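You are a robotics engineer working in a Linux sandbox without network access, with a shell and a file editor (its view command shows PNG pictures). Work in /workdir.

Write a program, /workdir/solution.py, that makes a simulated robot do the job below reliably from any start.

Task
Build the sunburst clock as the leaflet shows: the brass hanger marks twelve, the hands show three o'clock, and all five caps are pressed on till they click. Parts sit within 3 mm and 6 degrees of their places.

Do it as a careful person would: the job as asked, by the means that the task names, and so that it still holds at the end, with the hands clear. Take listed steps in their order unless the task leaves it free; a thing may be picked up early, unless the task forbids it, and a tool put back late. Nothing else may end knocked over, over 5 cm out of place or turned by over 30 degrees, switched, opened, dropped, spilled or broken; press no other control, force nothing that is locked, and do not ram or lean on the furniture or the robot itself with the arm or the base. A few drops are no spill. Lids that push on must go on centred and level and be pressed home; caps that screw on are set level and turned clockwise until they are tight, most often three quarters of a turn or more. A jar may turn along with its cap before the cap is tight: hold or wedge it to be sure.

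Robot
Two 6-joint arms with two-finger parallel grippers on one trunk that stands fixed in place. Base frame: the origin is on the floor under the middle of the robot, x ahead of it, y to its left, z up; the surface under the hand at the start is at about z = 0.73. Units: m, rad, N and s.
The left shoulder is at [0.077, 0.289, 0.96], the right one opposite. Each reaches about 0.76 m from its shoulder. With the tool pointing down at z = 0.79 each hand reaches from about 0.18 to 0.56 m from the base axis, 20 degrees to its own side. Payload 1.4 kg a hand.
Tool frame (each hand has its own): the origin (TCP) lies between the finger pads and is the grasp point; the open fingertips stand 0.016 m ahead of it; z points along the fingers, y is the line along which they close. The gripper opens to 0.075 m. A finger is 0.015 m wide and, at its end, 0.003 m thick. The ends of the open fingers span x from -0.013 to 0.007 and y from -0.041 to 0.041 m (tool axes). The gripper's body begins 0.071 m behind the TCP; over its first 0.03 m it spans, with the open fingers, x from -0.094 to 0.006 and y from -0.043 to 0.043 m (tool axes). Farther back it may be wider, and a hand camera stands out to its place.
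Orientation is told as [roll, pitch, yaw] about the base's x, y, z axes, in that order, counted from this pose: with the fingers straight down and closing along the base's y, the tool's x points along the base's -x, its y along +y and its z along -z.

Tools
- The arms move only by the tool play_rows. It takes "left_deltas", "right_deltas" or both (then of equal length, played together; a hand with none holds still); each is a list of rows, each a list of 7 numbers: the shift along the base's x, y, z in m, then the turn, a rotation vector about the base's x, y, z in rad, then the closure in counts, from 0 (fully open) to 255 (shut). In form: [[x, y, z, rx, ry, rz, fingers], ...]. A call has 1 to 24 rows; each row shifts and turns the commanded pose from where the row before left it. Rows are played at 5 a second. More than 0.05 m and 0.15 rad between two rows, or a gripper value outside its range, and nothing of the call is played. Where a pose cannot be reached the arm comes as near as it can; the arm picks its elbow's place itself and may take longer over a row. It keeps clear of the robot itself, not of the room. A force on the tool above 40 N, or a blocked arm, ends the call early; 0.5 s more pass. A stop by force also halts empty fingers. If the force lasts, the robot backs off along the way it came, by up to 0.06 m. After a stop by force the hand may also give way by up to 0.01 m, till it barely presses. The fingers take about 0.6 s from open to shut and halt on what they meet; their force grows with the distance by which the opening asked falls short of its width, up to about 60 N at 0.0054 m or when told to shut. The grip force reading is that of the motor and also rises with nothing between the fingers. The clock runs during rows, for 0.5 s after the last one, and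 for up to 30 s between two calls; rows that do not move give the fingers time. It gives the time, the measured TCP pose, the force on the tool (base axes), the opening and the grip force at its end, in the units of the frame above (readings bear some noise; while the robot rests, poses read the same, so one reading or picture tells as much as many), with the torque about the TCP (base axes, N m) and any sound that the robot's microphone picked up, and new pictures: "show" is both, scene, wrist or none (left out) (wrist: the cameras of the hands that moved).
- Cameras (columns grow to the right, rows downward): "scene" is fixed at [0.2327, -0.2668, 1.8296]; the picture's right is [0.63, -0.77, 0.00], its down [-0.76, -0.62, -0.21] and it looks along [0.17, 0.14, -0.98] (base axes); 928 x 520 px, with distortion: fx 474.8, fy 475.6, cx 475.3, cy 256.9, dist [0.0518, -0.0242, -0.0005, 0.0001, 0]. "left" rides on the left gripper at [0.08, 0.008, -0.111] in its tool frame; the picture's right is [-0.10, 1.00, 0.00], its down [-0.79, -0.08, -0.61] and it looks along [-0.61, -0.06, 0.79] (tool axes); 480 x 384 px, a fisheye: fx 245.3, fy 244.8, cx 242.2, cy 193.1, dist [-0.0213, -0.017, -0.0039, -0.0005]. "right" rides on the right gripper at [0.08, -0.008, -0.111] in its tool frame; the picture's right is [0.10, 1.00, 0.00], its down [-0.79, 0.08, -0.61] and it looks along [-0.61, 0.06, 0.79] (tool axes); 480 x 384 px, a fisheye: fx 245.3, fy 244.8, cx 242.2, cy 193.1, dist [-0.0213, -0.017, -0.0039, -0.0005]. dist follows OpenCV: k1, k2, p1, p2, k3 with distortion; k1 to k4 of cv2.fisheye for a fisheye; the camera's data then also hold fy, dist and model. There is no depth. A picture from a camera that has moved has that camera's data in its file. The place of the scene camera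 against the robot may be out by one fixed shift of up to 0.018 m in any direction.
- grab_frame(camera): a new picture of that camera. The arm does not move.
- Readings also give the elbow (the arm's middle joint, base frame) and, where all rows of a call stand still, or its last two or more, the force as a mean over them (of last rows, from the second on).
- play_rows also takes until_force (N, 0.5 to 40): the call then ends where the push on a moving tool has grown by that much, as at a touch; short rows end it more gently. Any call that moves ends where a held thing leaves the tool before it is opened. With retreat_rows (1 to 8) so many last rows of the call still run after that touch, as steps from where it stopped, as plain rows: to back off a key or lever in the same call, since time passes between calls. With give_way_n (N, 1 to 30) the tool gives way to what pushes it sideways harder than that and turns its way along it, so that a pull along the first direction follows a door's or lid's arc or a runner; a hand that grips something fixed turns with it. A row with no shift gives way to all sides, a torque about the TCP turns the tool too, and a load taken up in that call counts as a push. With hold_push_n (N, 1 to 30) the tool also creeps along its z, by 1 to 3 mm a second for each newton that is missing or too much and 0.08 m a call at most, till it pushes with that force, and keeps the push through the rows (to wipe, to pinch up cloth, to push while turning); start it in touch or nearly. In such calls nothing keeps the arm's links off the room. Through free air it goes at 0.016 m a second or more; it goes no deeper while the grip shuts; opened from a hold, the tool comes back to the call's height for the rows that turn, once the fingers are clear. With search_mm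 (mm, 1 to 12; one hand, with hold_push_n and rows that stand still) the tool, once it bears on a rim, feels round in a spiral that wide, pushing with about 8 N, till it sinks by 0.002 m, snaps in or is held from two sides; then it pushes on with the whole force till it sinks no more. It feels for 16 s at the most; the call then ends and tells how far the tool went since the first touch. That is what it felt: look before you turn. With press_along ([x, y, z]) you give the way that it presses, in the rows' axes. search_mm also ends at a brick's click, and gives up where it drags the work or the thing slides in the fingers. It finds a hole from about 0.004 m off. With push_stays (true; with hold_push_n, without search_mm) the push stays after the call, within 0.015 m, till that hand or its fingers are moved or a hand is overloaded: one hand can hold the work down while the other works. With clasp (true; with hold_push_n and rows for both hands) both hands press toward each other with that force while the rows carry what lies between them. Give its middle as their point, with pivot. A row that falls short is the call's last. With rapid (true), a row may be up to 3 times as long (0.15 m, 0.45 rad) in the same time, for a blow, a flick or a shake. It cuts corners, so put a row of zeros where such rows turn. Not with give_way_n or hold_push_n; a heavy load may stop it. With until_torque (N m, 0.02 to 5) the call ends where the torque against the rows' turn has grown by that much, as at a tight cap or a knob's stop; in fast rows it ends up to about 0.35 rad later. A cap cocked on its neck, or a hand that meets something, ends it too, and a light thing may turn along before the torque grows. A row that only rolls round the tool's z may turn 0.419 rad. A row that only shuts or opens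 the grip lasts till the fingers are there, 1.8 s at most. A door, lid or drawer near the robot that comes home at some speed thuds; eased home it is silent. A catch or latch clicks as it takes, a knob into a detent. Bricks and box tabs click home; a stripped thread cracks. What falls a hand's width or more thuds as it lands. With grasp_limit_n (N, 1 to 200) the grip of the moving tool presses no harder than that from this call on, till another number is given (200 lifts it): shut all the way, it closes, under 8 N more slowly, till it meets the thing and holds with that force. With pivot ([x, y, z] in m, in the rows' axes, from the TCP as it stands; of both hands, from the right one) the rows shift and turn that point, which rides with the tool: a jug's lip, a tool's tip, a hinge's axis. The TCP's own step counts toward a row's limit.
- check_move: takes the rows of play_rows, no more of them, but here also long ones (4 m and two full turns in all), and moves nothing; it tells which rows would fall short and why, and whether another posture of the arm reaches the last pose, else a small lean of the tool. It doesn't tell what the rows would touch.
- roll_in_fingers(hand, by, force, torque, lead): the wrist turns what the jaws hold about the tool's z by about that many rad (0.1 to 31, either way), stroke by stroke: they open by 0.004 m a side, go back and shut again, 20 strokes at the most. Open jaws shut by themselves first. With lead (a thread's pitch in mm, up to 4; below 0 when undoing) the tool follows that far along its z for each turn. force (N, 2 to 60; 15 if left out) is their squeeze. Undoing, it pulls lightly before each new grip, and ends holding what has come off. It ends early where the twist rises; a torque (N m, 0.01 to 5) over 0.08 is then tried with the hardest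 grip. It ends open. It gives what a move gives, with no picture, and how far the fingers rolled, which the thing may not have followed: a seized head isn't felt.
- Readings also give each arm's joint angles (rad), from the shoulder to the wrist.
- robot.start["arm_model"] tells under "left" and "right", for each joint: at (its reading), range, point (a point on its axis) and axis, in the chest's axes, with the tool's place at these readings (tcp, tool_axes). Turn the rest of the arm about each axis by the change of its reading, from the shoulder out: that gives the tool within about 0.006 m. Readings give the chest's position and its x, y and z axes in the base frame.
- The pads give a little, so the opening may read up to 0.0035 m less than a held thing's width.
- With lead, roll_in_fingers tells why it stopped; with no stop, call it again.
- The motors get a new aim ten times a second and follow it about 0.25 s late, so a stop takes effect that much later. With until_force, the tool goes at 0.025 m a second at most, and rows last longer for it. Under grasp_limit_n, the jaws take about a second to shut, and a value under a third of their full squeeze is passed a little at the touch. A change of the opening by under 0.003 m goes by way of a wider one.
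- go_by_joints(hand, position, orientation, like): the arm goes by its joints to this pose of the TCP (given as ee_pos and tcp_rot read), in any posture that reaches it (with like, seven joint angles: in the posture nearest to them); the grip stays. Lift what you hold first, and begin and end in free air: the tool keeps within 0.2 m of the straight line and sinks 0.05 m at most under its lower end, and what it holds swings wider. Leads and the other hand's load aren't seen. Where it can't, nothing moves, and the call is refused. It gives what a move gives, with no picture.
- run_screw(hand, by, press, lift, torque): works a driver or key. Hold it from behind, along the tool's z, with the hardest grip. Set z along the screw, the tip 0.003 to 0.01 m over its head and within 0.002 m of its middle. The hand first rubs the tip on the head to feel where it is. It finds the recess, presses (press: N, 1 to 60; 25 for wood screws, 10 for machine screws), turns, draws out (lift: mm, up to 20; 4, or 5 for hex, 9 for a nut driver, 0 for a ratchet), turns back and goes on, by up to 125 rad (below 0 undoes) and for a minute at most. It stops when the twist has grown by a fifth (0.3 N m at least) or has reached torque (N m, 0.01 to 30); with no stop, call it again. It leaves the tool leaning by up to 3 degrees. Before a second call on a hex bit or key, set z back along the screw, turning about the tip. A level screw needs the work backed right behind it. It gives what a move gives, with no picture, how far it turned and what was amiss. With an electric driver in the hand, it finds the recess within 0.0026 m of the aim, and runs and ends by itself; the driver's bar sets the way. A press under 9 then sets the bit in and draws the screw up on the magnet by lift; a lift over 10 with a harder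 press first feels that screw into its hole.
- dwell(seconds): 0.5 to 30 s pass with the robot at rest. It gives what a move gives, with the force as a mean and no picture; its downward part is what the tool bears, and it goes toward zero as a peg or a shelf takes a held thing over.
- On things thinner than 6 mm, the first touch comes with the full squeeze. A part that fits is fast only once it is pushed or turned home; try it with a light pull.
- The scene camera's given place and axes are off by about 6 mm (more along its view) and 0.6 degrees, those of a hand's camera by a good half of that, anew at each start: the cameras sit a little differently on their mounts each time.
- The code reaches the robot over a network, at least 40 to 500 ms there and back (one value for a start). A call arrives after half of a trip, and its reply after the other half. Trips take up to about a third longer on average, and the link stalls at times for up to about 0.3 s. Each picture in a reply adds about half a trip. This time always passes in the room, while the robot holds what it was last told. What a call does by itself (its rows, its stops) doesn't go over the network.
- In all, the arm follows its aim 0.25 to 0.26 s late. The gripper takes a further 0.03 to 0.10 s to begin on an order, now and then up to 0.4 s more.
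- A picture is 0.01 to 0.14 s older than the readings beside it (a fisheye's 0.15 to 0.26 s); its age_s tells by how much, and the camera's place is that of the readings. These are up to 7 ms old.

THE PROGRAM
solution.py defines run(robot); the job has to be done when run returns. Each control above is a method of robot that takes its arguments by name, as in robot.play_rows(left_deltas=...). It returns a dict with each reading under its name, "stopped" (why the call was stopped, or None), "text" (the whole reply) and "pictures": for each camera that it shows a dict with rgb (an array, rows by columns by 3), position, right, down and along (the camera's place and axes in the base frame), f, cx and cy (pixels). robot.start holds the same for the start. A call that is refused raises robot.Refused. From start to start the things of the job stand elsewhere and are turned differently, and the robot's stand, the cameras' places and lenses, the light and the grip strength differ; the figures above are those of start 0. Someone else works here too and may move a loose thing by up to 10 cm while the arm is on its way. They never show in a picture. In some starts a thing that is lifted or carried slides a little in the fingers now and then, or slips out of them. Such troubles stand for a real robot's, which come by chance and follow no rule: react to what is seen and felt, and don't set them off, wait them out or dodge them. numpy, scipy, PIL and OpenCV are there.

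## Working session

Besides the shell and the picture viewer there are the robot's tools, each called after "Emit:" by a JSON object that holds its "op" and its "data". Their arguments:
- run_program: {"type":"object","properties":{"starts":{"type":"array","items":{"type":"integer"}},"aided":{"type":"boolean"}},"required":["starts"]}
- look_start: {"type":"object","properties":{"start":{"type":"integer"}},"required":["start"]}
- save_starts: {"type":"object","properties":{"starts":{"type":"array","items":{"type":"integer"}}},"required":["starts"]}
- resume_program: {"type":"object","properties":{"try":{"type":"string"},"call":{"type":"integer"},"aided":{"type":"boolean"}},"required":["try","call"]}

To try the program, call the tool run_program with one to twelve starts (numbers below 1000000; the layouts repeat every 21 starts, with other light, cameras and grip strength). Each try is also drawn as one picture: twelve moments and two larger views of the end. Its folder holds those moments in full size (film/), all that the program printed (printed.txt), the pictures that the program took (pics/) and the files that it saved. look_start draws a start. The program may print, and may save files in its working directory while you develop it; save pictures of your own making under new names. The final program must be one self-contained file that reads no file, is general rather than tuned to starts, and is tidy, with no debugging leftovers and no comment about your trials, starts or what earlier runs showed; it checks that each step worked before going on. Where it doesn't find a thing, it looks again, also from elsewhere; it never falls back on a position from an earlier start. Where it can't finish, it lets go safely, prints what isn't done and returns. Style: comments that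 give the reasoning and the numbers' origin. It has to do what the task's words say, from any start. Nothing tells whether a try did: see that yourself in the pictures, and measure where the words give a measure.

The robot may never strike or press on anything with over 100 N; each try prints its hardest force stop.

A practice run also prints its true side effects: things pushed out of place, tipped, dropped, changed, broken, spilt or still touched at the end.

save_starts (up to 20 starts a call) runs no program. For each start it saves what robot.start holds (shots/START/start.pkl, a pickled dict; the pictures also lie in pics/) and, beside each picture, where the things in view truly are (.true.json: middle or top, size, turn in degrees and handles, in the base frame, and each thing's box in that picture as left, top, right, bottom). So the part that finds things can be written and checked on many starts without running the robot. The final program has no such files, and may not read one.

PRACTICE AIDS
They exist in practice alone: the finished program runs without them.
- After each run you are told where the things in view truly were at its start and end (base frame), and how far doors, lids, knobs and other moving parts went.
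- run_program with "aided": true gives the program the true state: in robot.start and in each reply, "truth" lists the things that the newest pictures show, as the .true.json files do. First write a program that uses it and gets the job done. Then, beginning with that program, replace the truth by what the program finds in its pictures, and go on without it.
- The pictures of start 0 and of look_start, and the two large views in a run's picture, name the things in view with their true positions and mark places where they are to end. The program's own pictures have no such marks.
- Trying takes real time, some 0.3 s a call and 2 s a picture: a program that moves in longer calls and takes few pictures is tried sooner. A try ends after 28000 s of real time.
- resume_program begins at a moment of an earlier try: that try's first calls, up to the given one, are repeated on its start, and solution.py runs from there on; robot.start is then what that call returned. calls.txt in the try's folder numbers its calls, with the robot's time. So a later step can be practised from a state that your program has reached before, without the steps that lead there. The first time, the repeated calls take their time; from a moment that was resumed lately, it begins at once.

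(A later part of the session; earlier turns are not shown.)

View /workdir/view/scenes0.png

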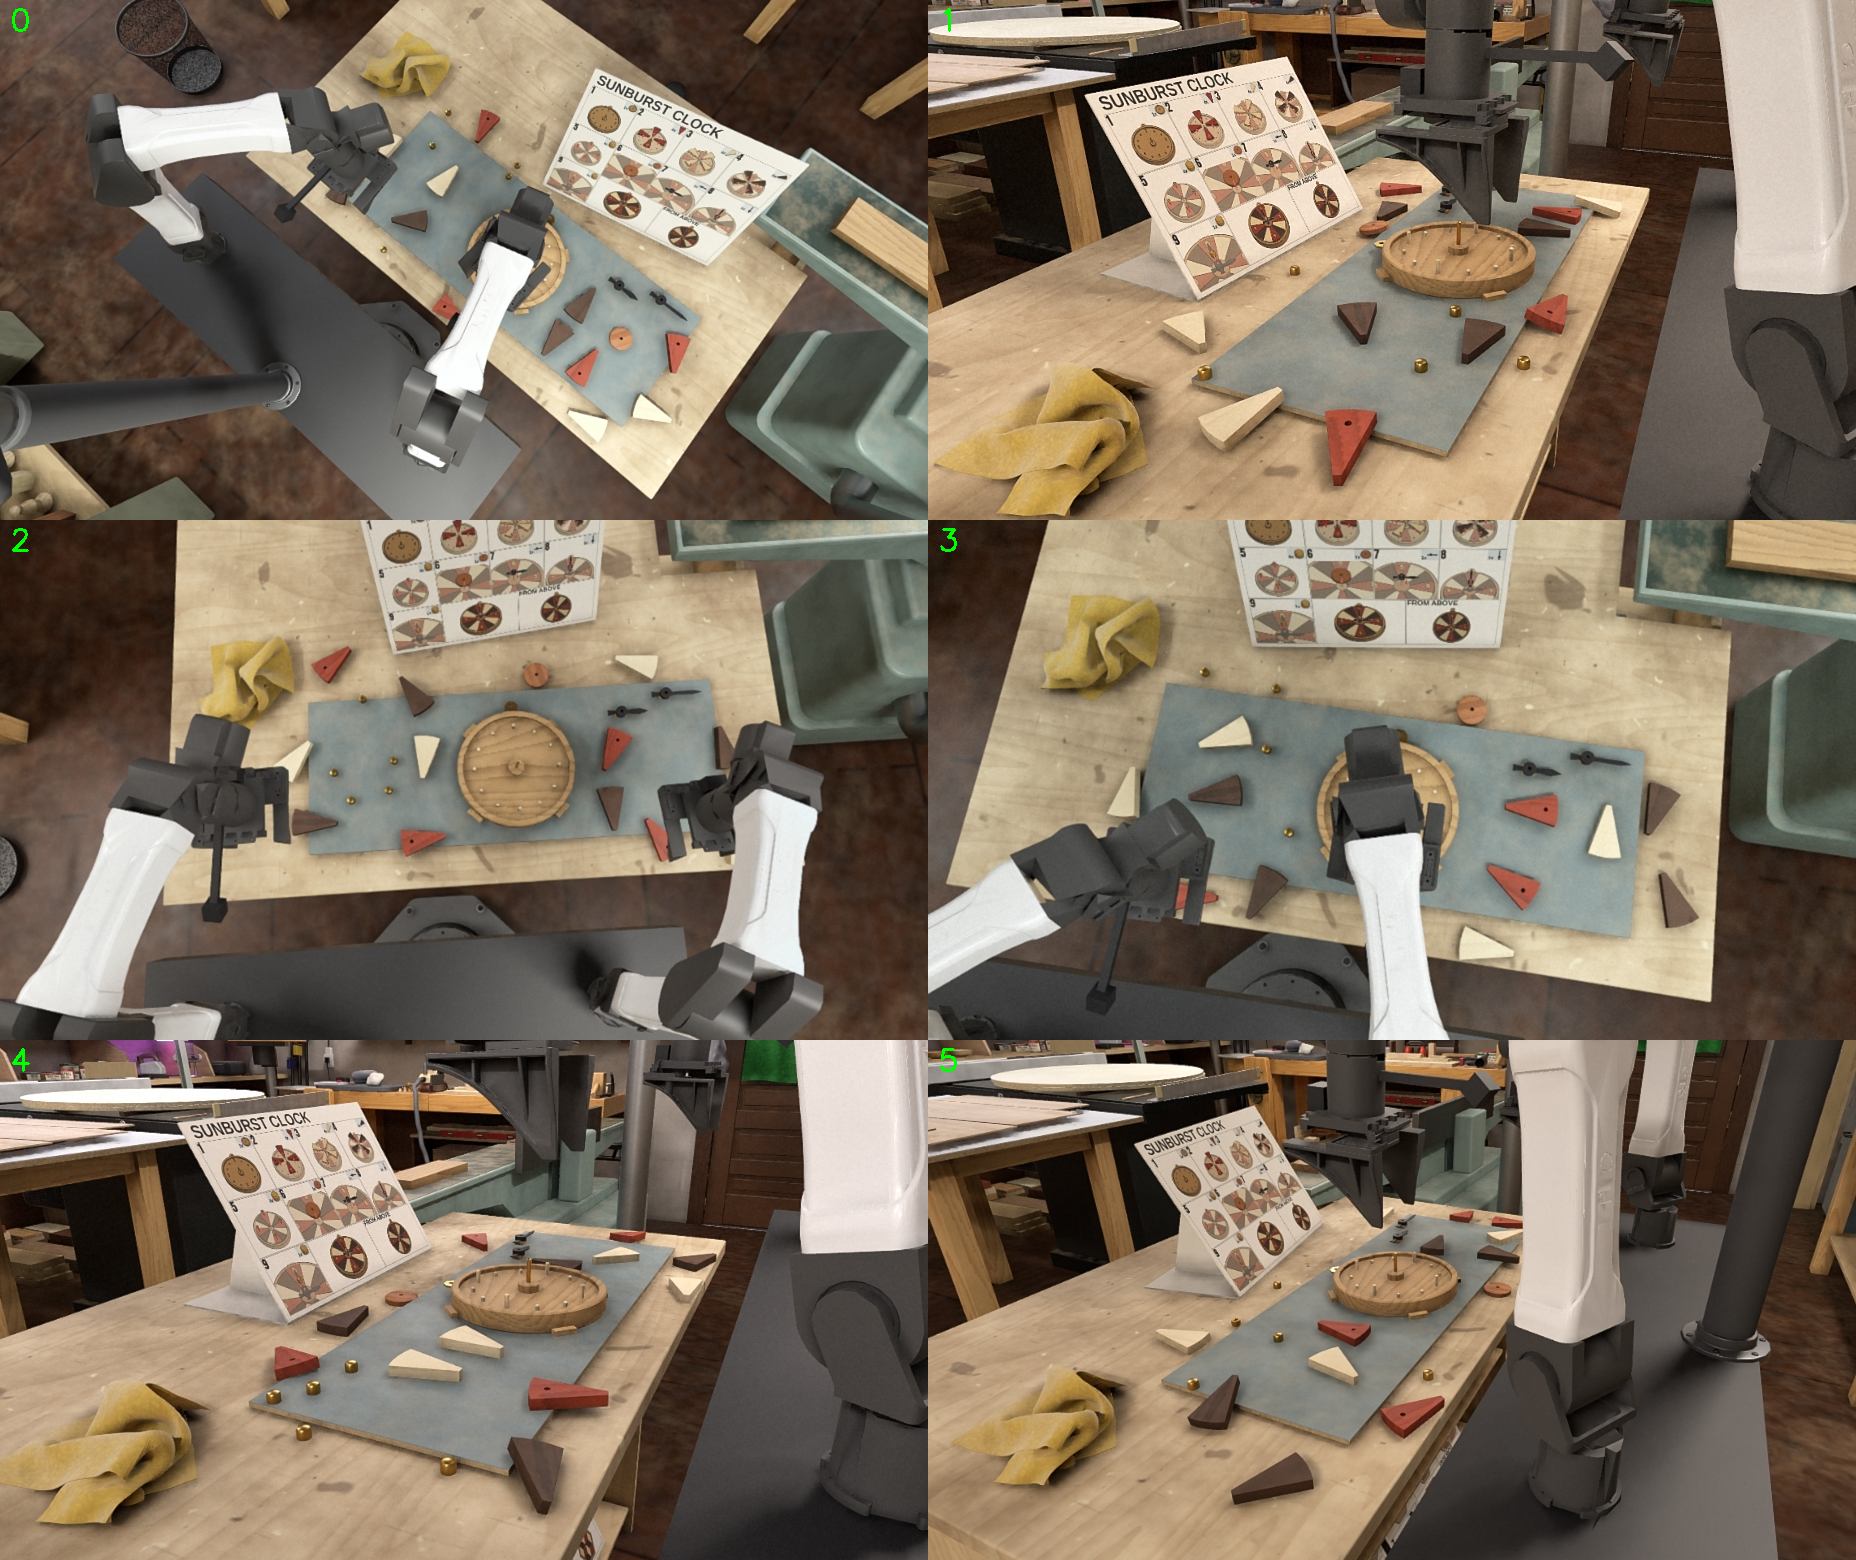

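View /workdir/view/scenes1.png

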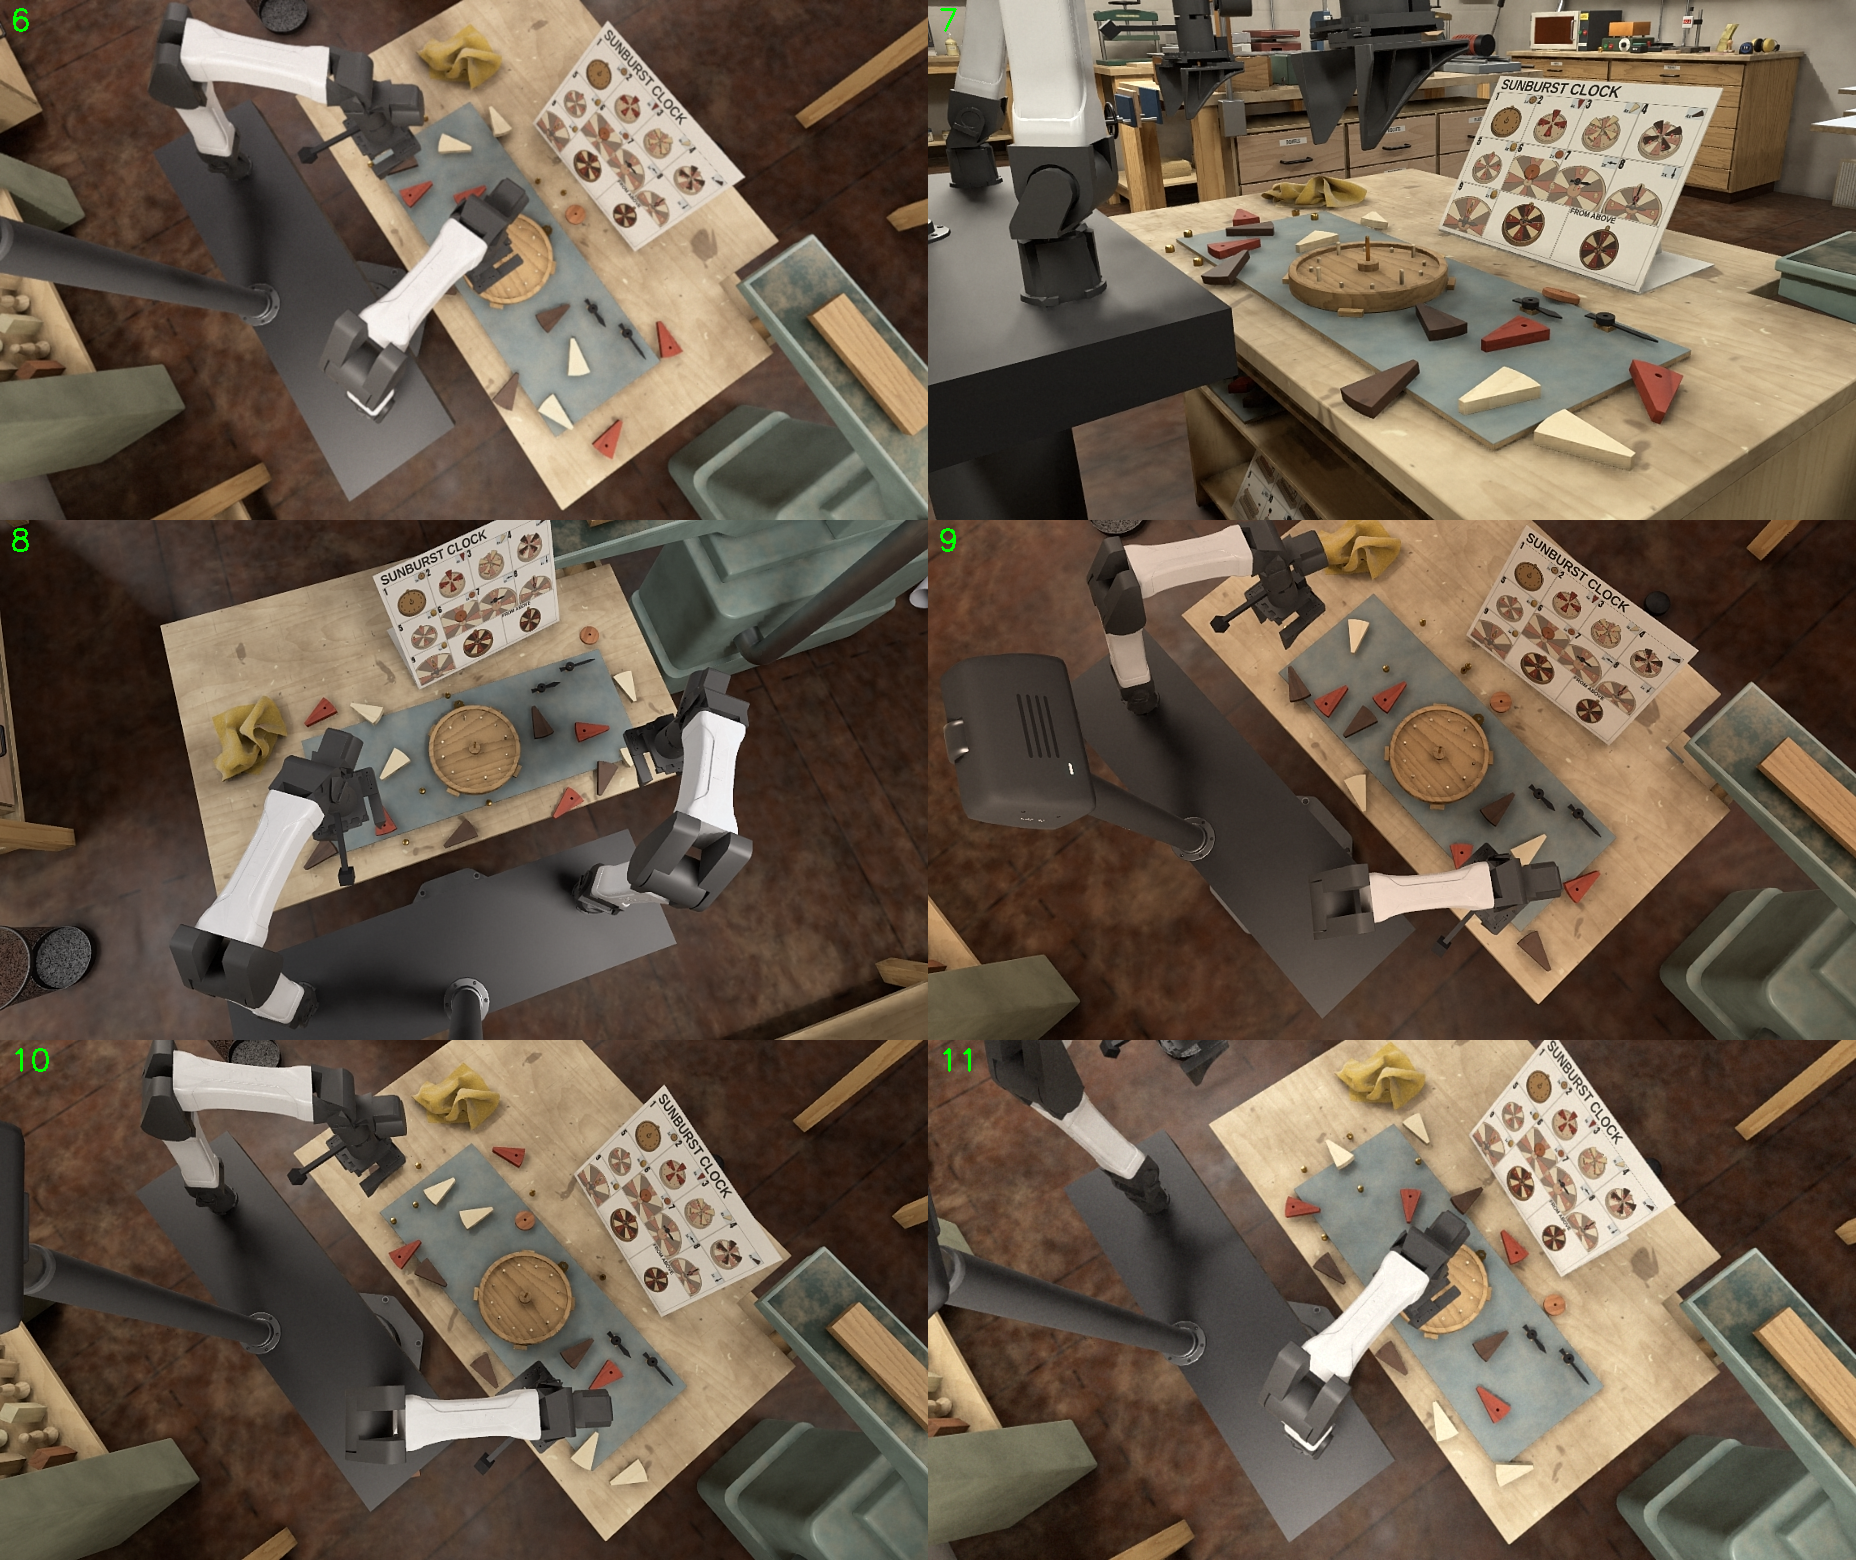

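View /workdir/view/scenes2.png

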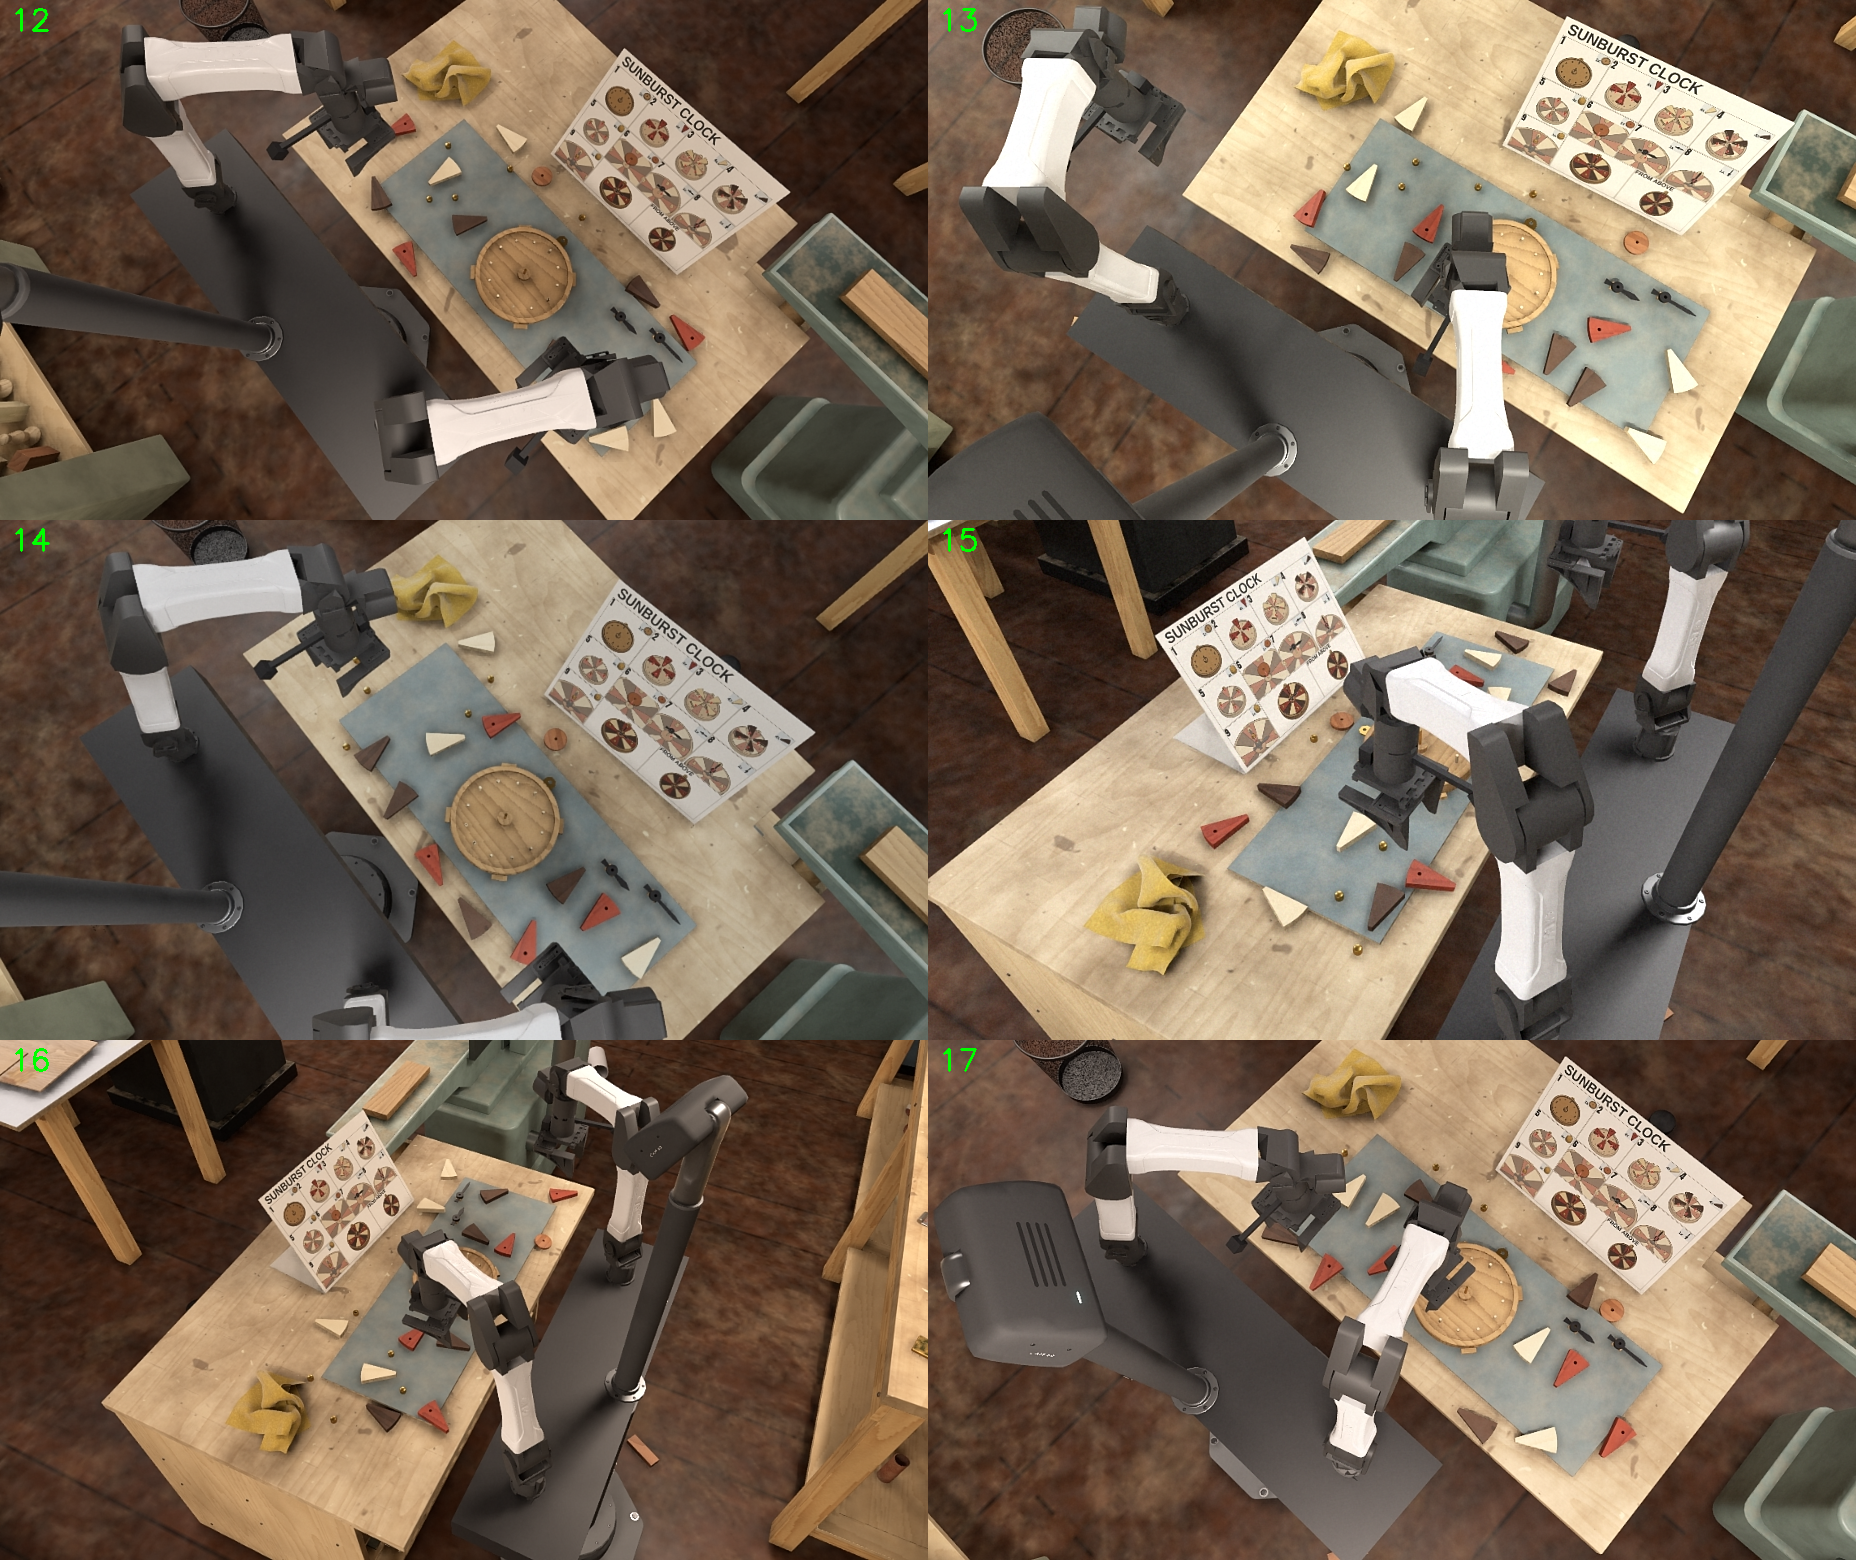

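View /workdir/view/scenes3.png

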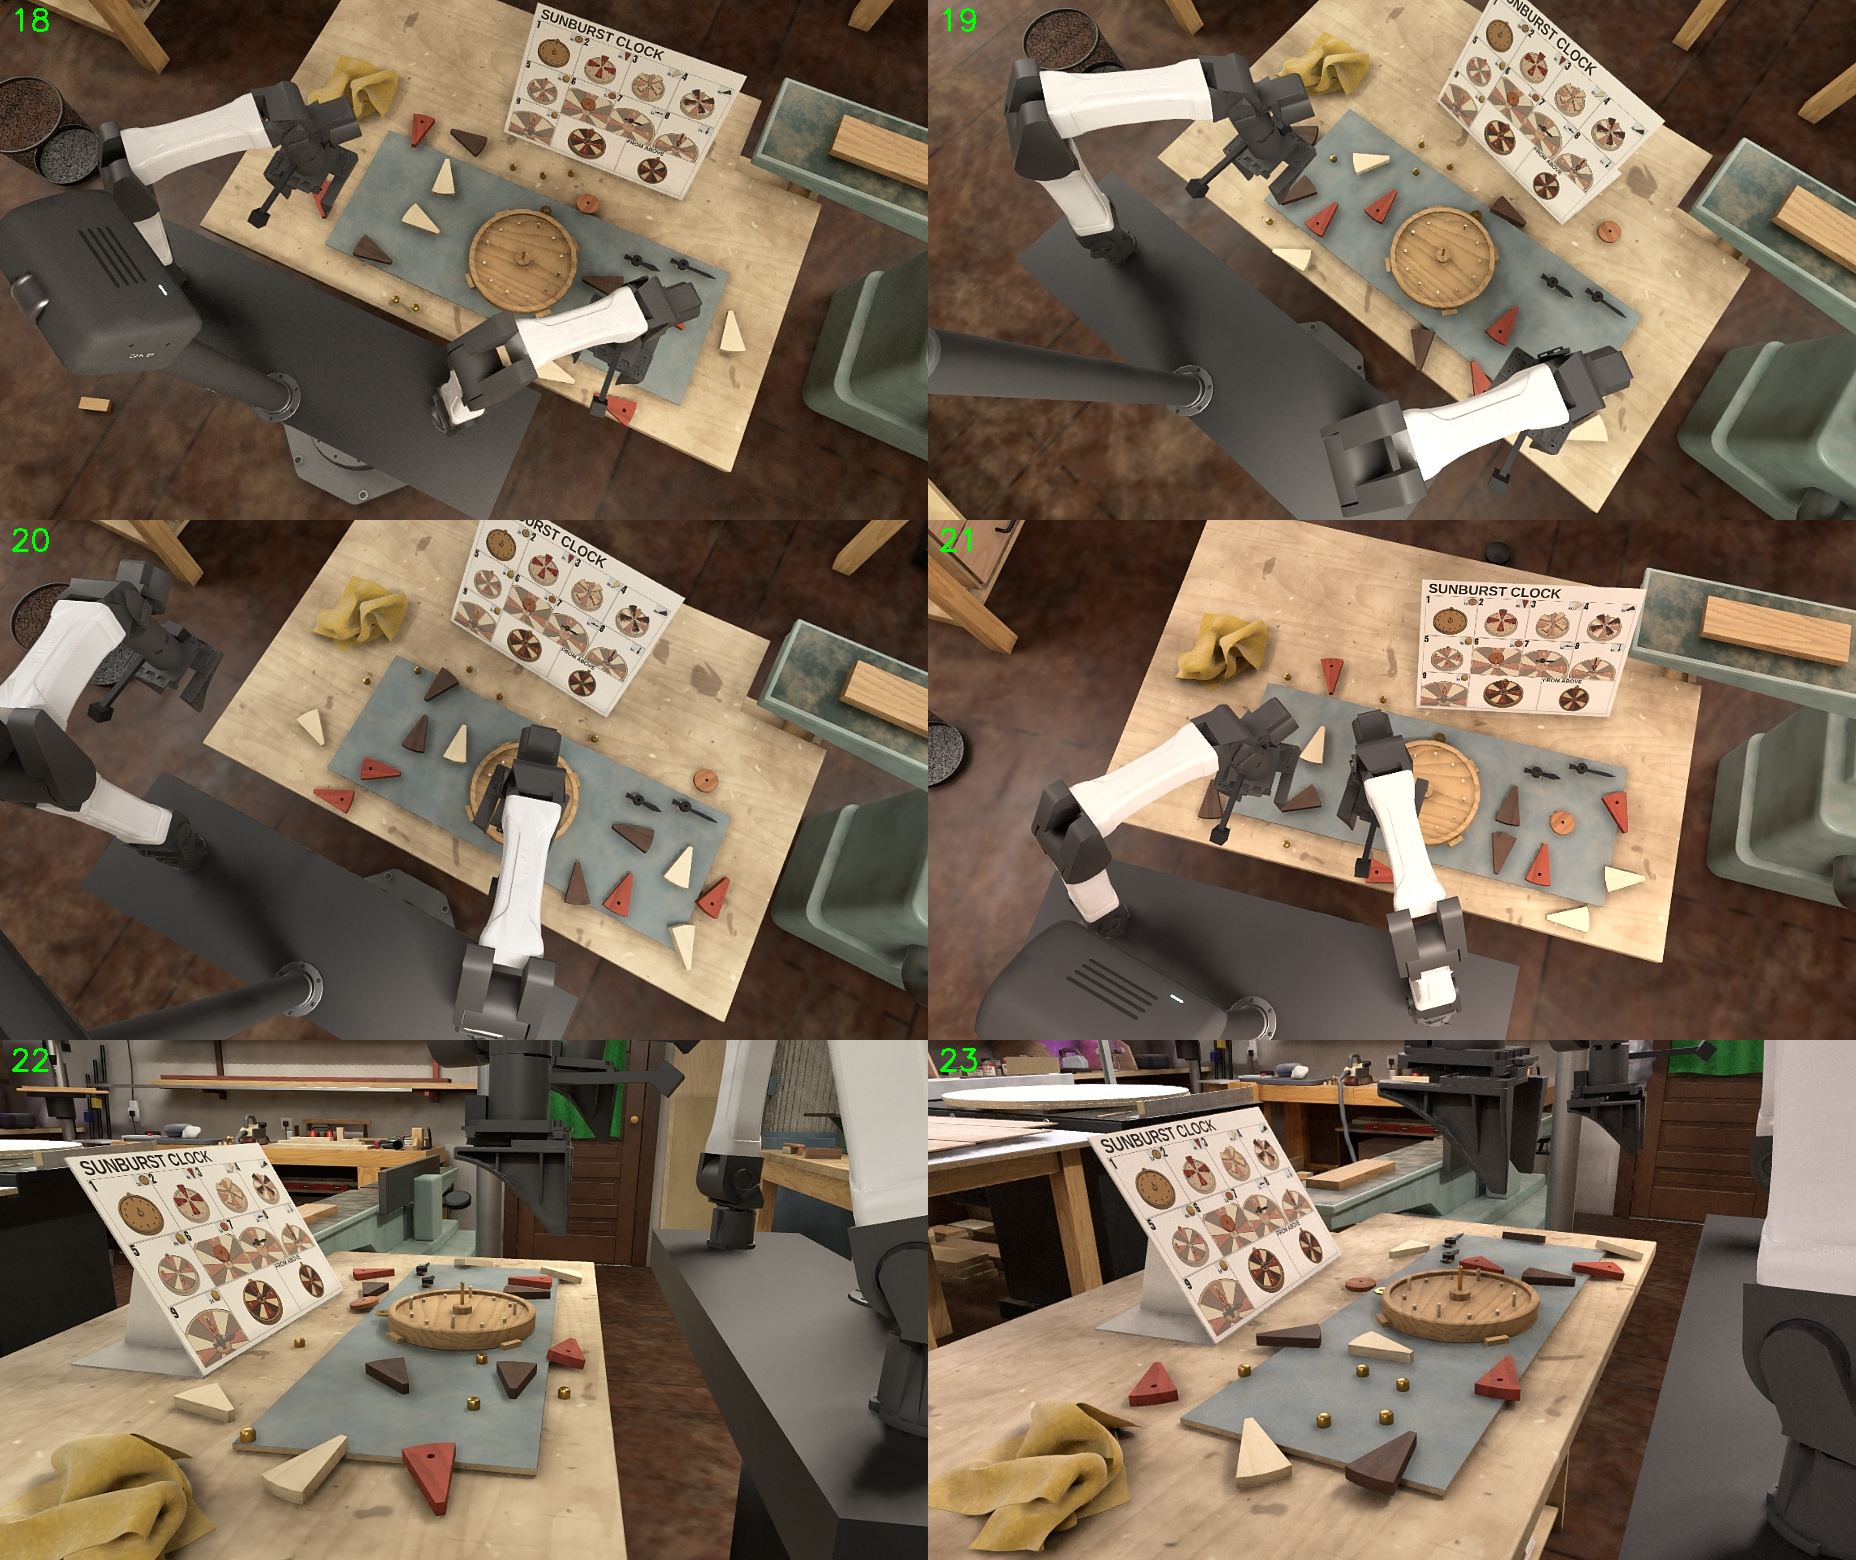

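```bash
cd /workdir; python3 -c "
import json,glob,collections
names=collections.Counter()
for s in range(21):
    th={}
    for ss in (s,s+21):
      for c in ('scene','left','right'):
        try: d=json.load(open(f'shots/{ss}/pics/000_{c}.true.json'))
        except: continue
        for t in d['things']:
            th[(t['name'],round(t['centre'][0],2),round(t['centre'][1],2))]=t
    out=[]
    for k,t in sorted(th.items()):
        names[t['name']]+=1
        if s<3: print(s,{a:b for a,b in t.items() if a!='box'})
print(names)
"
python3 -c "
import cv2,numpy as np
im=cv2.imread('/workdir/shots/7/pics/000_scene.png')
a=cv2.resize(im[70:300,500:810],None,fx=4,fy=4,interpolation=cv2.INTER_CUBIC)
im=cv2.imread('/workdir/shots/1/pics/000_scene.png')
b=cv2.resize(im[50:310,150:460],None,fx=4,fy=4,interpolation=cv2.INTER_CUBIC)
cv2.imwrite('/workdir/view/leaf.png',np.vstack([a,b]))
"
```

```text
0 {'name': 'brass clock cap', 'centre': [0.556, 0.142, 0.745], 'size': [0.015, 0.015, 0.012], 'yaw': -172.0, 'tilt': 0, 'foot_top_z': [0.739, 0.751]}
0 {'name': 'clock rosette', 'centre': [0.473, -0.478, 0.744], 'size': [0.05, 0.05, 0.01], 'yaw': -33.0, 'tilt': 0, 'foot_top_z': [0.739, 0.749]}
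0 {'name': 'long minute hand', 'centre': [0.597, -0.518, 0.75], 'size': [0.097, 0.022, 0.009], 'yaw': -90.0, 'tilt': 0, 'foot_top_z': [0.746, 0.755]}
0 {'name': 'maple clock wedge', 'centre': [0.285, -0.524, 0.737], 'size': [0.083, 0.051, 0.014], 'yaw': -78.0, 'tilt': 0, 'foot_top_z': [0.73, 0.744]}
0 {'name': 'maple clock wedge', 'centre': [0.39, -0.619, 0.742], 'size': [0.083, 0.051, 0.014], 'yaw': 107.0, 'tilt': 8, 'foot_top_z': [0.729, 0.755]}
0 {'name': 'maple clock wedge', 'centre': [0.478, 0.221, 0.744], 'size': [0.083, 0.051, 0.014], 'yaw': 16.0, 'tilt': 12, 'foot_top_z': [0.73, 0.758]}
0 {'name': 'maple clock wedge', 'centre': [0.51, 0.061, 0.746], 'size': [0.083, 0.051, 0.014], 'yaw': 177.0, 'tilt': 0, 'foot_top_z': [0.739, 0.753]}
0 {'name': 'padauk clock wedge', 'centre': [0.278, -0.155, 0.737], 'size': [0.083, 0.051, 0.014], 'yaw': 88.0, 'tilt': 0, 'foot_top_z': [0.73, 0.744]}
0 {'name': 'padauk clock wedge', 'centre': [0.377, -0.452, 0.746], 'size': [0.083, 0.051, 0.014], 'yaw': 180.0, 'tilt': 0, 'foot_top_z': [0.739, 0.753]}
0 {'name': 'padauk clock wedge', 'centre': [0.521, -0.587, 0.746], 'size': [0.083, 0.051, 0.014], 'yaw': 26.0, 'tilt': 0, 'foot_top_z': [0.739, 0.753]}
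0 {'name': 'padauk clock wedge', 'centre': [0.675, 0.078, 0.737], 'size': [0.083, 0.051, 0.014], 'yaw': 14.0, 'tilt': 0, 'foot_top_z': [0.73, 0.744]}
0 {'name': 'short hour hand', 'centre': [0.565, -0.418, 0.75], 'size': [0.078, 0.022, 0.009], 'yaw': -90.0, 'tilt': 0, 'foot_top_z': [0.746, 0.755]}
0 {'name': 'walnut clock wedge', 'centre': [0.342, 0.242, 0.737], 'size': [0.083, 0.051, 0.014], 'yaw': -166.0, 'tilt': 0, 'foot_top_z': [0.73, 0.744]}
0 {'name': 'walnut clock wedge', 'centre': [0.377, -0.368, 0.746], 'size': [0.083, 0.051, 0.014], 'yaw': 0.0, 'tilt': 0, 'foot_top_z': [0.739, 0.753]}
0 {'name': 'walnut clock wedge', 'centre': [0.379, 0.06, 0.746], 'size': [0.083, 0.051, 0.014], 'yaw': -52.0, 'tilt': 0, 'foot_top_z': [0.739, 0.753]}
0 {'name': 'walnut clock wedge', 'centre': [0.483, -0.368, 0.746], 'size': [0.083, 0.051, 0.014], 'yaw': 180.0, 'tilt': 0, 'foot_top_z': [0.739, 0.753]}
1 {'name': 'brass clock cap', 'centre': [0.612, 0.201, 0.745], 'size': [0.015, 0.015, 0.012], 'yaw': -155.0, 'tilt': 0, 'foot_top_z': [0.739, 0.751]}
1 {'name': 'clock rosette', 'centre': [0.647, -0.279, 0.74], 'size': [0.05, 0.05, 0.01], 'yaw': 2.0, 'tilt': 11, 'foot_top_z': [0.73, 0.75]}
1 {'name': 'long minute hand', 'centre': [0.597, -0.518, 0.75], 'size': [0.097, 0.022, 0.009], 'yaw': -90.0, 'tilt': 0, 'foot_top_z': [0.746, 0.755]}
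1 {'name': 'maple clock wedge', 'centre': [0.32, -0.53, 0.745], 'size': [0.083, 0.051, 0.014], 'yaw': -171.0, 'tilt': 12, 'foot_top_z': [0.729, 0.761]}
1 {'name': 'maple clock wedge', 'centre': [0.503, -0.599, 0.744], 'size': [0.083, 0.051, 0.014], 'yaw': 35.0, 'tilt': 15, 'foot_top_z': [0.725, 0.762]}
1 {'name': 'maple clock wedge', 'centre': [0.528, 0.242, 0.742], 'size': [0.083, 0.051, 0.014], 'yaw': 66.0, 'tilt': 7, 'foot_top_z': [0.73, 0.754]}
1 {'name': 'maple clock wedge', 'centre': [0.692, 0.127, 0.737], 'size': [0.083, 0.051, 0.014], 'yaw': -34.0, 'tilt': 0, 'foot_top_z': [0.73, 0.744]}
1 {'name': 'padauk clock wedge', 'centre': [0.3, -0.105, 0.74], 'size': [0.083, 0.051, 0.014], 'yaw': 85.0, 'tilt': 12, 'foot_top_z': [0.725, 0.754]}
1 {'name': 'padauk clock wedge', 'centre': [0.377, -0.452, 0.746], 'size': [0.083, 0.051, 0.014], 'yaw': 180.0, 'tilt': 0, 'foot_top_z': [0.739, 0.753]}
1 {'name': 'padauk clock wedge', 'centre': [0.415, 0.244, 0.742], 'size': [0.083, 0.051, 0.014], 'yaw': -71.0, 'tilt': 7, 'foot_top_z': [0.729, 0.755]}
1 {'name': 'padauk clock wedge', 'centre': [0.696, -0.496, 0.737], 'size': [0.083, 0.051, 0.014], 'yaw': 27.0, 'tilt': 0, 'foot_top_z': [0.73, 0.744]}
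1 {'name': 'short hour hand', 'centre': [0.565, -0.418, 0.75], 'size': [0.078, 0.022, 0.009], 'yaw': -90.0, 'tilt': 0, 'foot_top_z': [0.746, 0.755]}
1 {'name': 'walnut clock wedge', 'centre': [0.363, 0.021, 0.746], 'size': [0.083, 0.051, 0.014], 'yaw': -88.0, 'tilt': 0, 'foot_top_z': [0.739, 0.753]}
1 {'name': 'walnut clock wedge', 'centre': [0.377, -0.368, 0.746], 'size': [0.083, 0.051, 0.014], 'yaw': 0.0, 'tilt': 0, 'foot_top_z': [0.739, 0.753]}
1 {'name': 'walnut clock wedge', 'centre': [0.508, 0.036, 0.746], 'size': [0.083, 0.051, 0.014], 'yaw': -57.0, 'tilt': 0, 'foot_top_z': [0.739, 0.753]}
1 {'name': 'walnut clock wedge', 'centre': [0.661, -0.362, 0.737], 'size': [0.083, 0.051, 0.014], 'yaw': -86.0, 'tilt': 0, 'foot_top_z': [0.73, 0.744]}
2 {'name': 'brass clock cap', 'centre': [0.423, 0.128, 0.745], 'size': [0.015, 0.015, 0.012], 'yaw': 64.0, 'tilt': 0, 'foot_top_z': [0.739, 0.751]}
2 {'name': 'clock rosette', 'centre': [0.656, -0.247, 0.735], 'size': [0.05, 0.05, 0.01], 'yaw': -166.0, 'tilt': 0, 'foot_top_z': [0.73, 0.74]}
2 {'name': 'long minute hand', 'centre': [0.597, -0.518, 0.75], 'size': [0.097, 0.022, 0.009], 'yaw': -90.0, 'tilt': 0, 'foot_top_z': [0.746, 0.755]}
2 {'name': 'maple clock wedge', 'centre': [0.3, -0.59, 0.741], 'size': [0.083, 0.051, 0.014], 'yaw': -18.0, 'tilt': 21, 'foot_top_z': [0.722, 0.761]}
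2 {'name': 'maple clock wedge', 'centre': [0.498, -0.017, 0.746], 'size': [0.083, 0.051, 0.014], 'yaw': -9.0, 'tilt': 0, 'foot_top_z': [0.739, 0.753]}
2 {'name': 'maple clock wedge', 'centre': [0.51, 0.231, 0.743], 'size': [0.083, 0.051, 0.014], 'yaw': 136.0, 'tilt': 8, 'foot_top_z': [0.73, 0.756]}
2 {'name': 'maple clock wedge', 'centre': [0.667, -0.447, 0.737], 'size': [0.083, 0.051, 0.014], 'yaw': -109.0, 'tilt': 0, 'foot_top_z': [0.73, 0.744]}
2 {'name': 'padauk clock wedge', 'centre': [0.318, -0.451, 0.745], 'size': [0.083, 0.051, 0.014], 'yaw': -147.0, 'tilt': 10, 'foot_top_z': [0.729, 0.76]}
2 {'name': 'padauk clock wedge', 'centre': [0.34, -0.007, 0.746], 'size': [0.083, 0.051, 0.014], 'yaw': 97.0, 'tilt': 0, 'foot_top_z': [0.739, 0.753]}
2 {'name': 'padauk clock wedge', 'centre': [0.489, -0.381, 0.746], 'size': [0.083, 0.051, 0.014], 'yaw': -29.0, 'tilt': 0, 'foot_top_z': [0.739, 0.753]}
2 {'name': 'padauk clock wedge', 'centre': [0.708, 0.157, 0.737], 'size': [0.083, 0.051, 0.014], 'yaw': 130.0, 'tilt': 0, 'foot_top_z': [0.73, 0.744]}
2 {'name': 'short hour hand', 'centre': [0.565, -0.418, 0.75], 'size': [0.078, 0.022, 0.009], 'yaw': -90.0, 'tilt': 0, 'foot_top_z': [0.746, 0.755]}
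2 {'name': 'walnut clock wedge', 'centre': [0.377, -0.368, 0.746], 'size': [0.083, 0.051, 0.014], 'yaw': 0.0, 'tilt': 0, 'foot_top_z': [0.739, 0.753]}
2 {'name': 'walnut clock wedge', 'centre': [0.384, 0.196, 0.746], 'size': [0.083, 0.051, 0.014], 'yaw': 85.0, 'tilt': 0, 'foot_top_z': [0.739, 0.753]}
2 {'name': 'walnut clock wedge', 'centre': [0.482, -0.595, 0.745], 'size': [0.083, 0.051, 0.014], 'yaw': -171.0, 'tilt': 16, 'foot_top_z': [0.73, 0.761]}
2 {'name': 'walnut clock wedge', 'centre': [0.628, 0.002, 0.746], 'size': [0.083, 0.051, 0.014], 'yaw': -147.0, 'tilt': 0, 'foot_top_z': [0.739, 0.753]}
Counter({'maple clock wedge': 84, 'padauk clock wedge': 84, 'walnut clock wedge': 84, 'brass clock cap': 22, 'clock rosette': 21, 'long minute hand': 21, 'short hour hand': 21})
```

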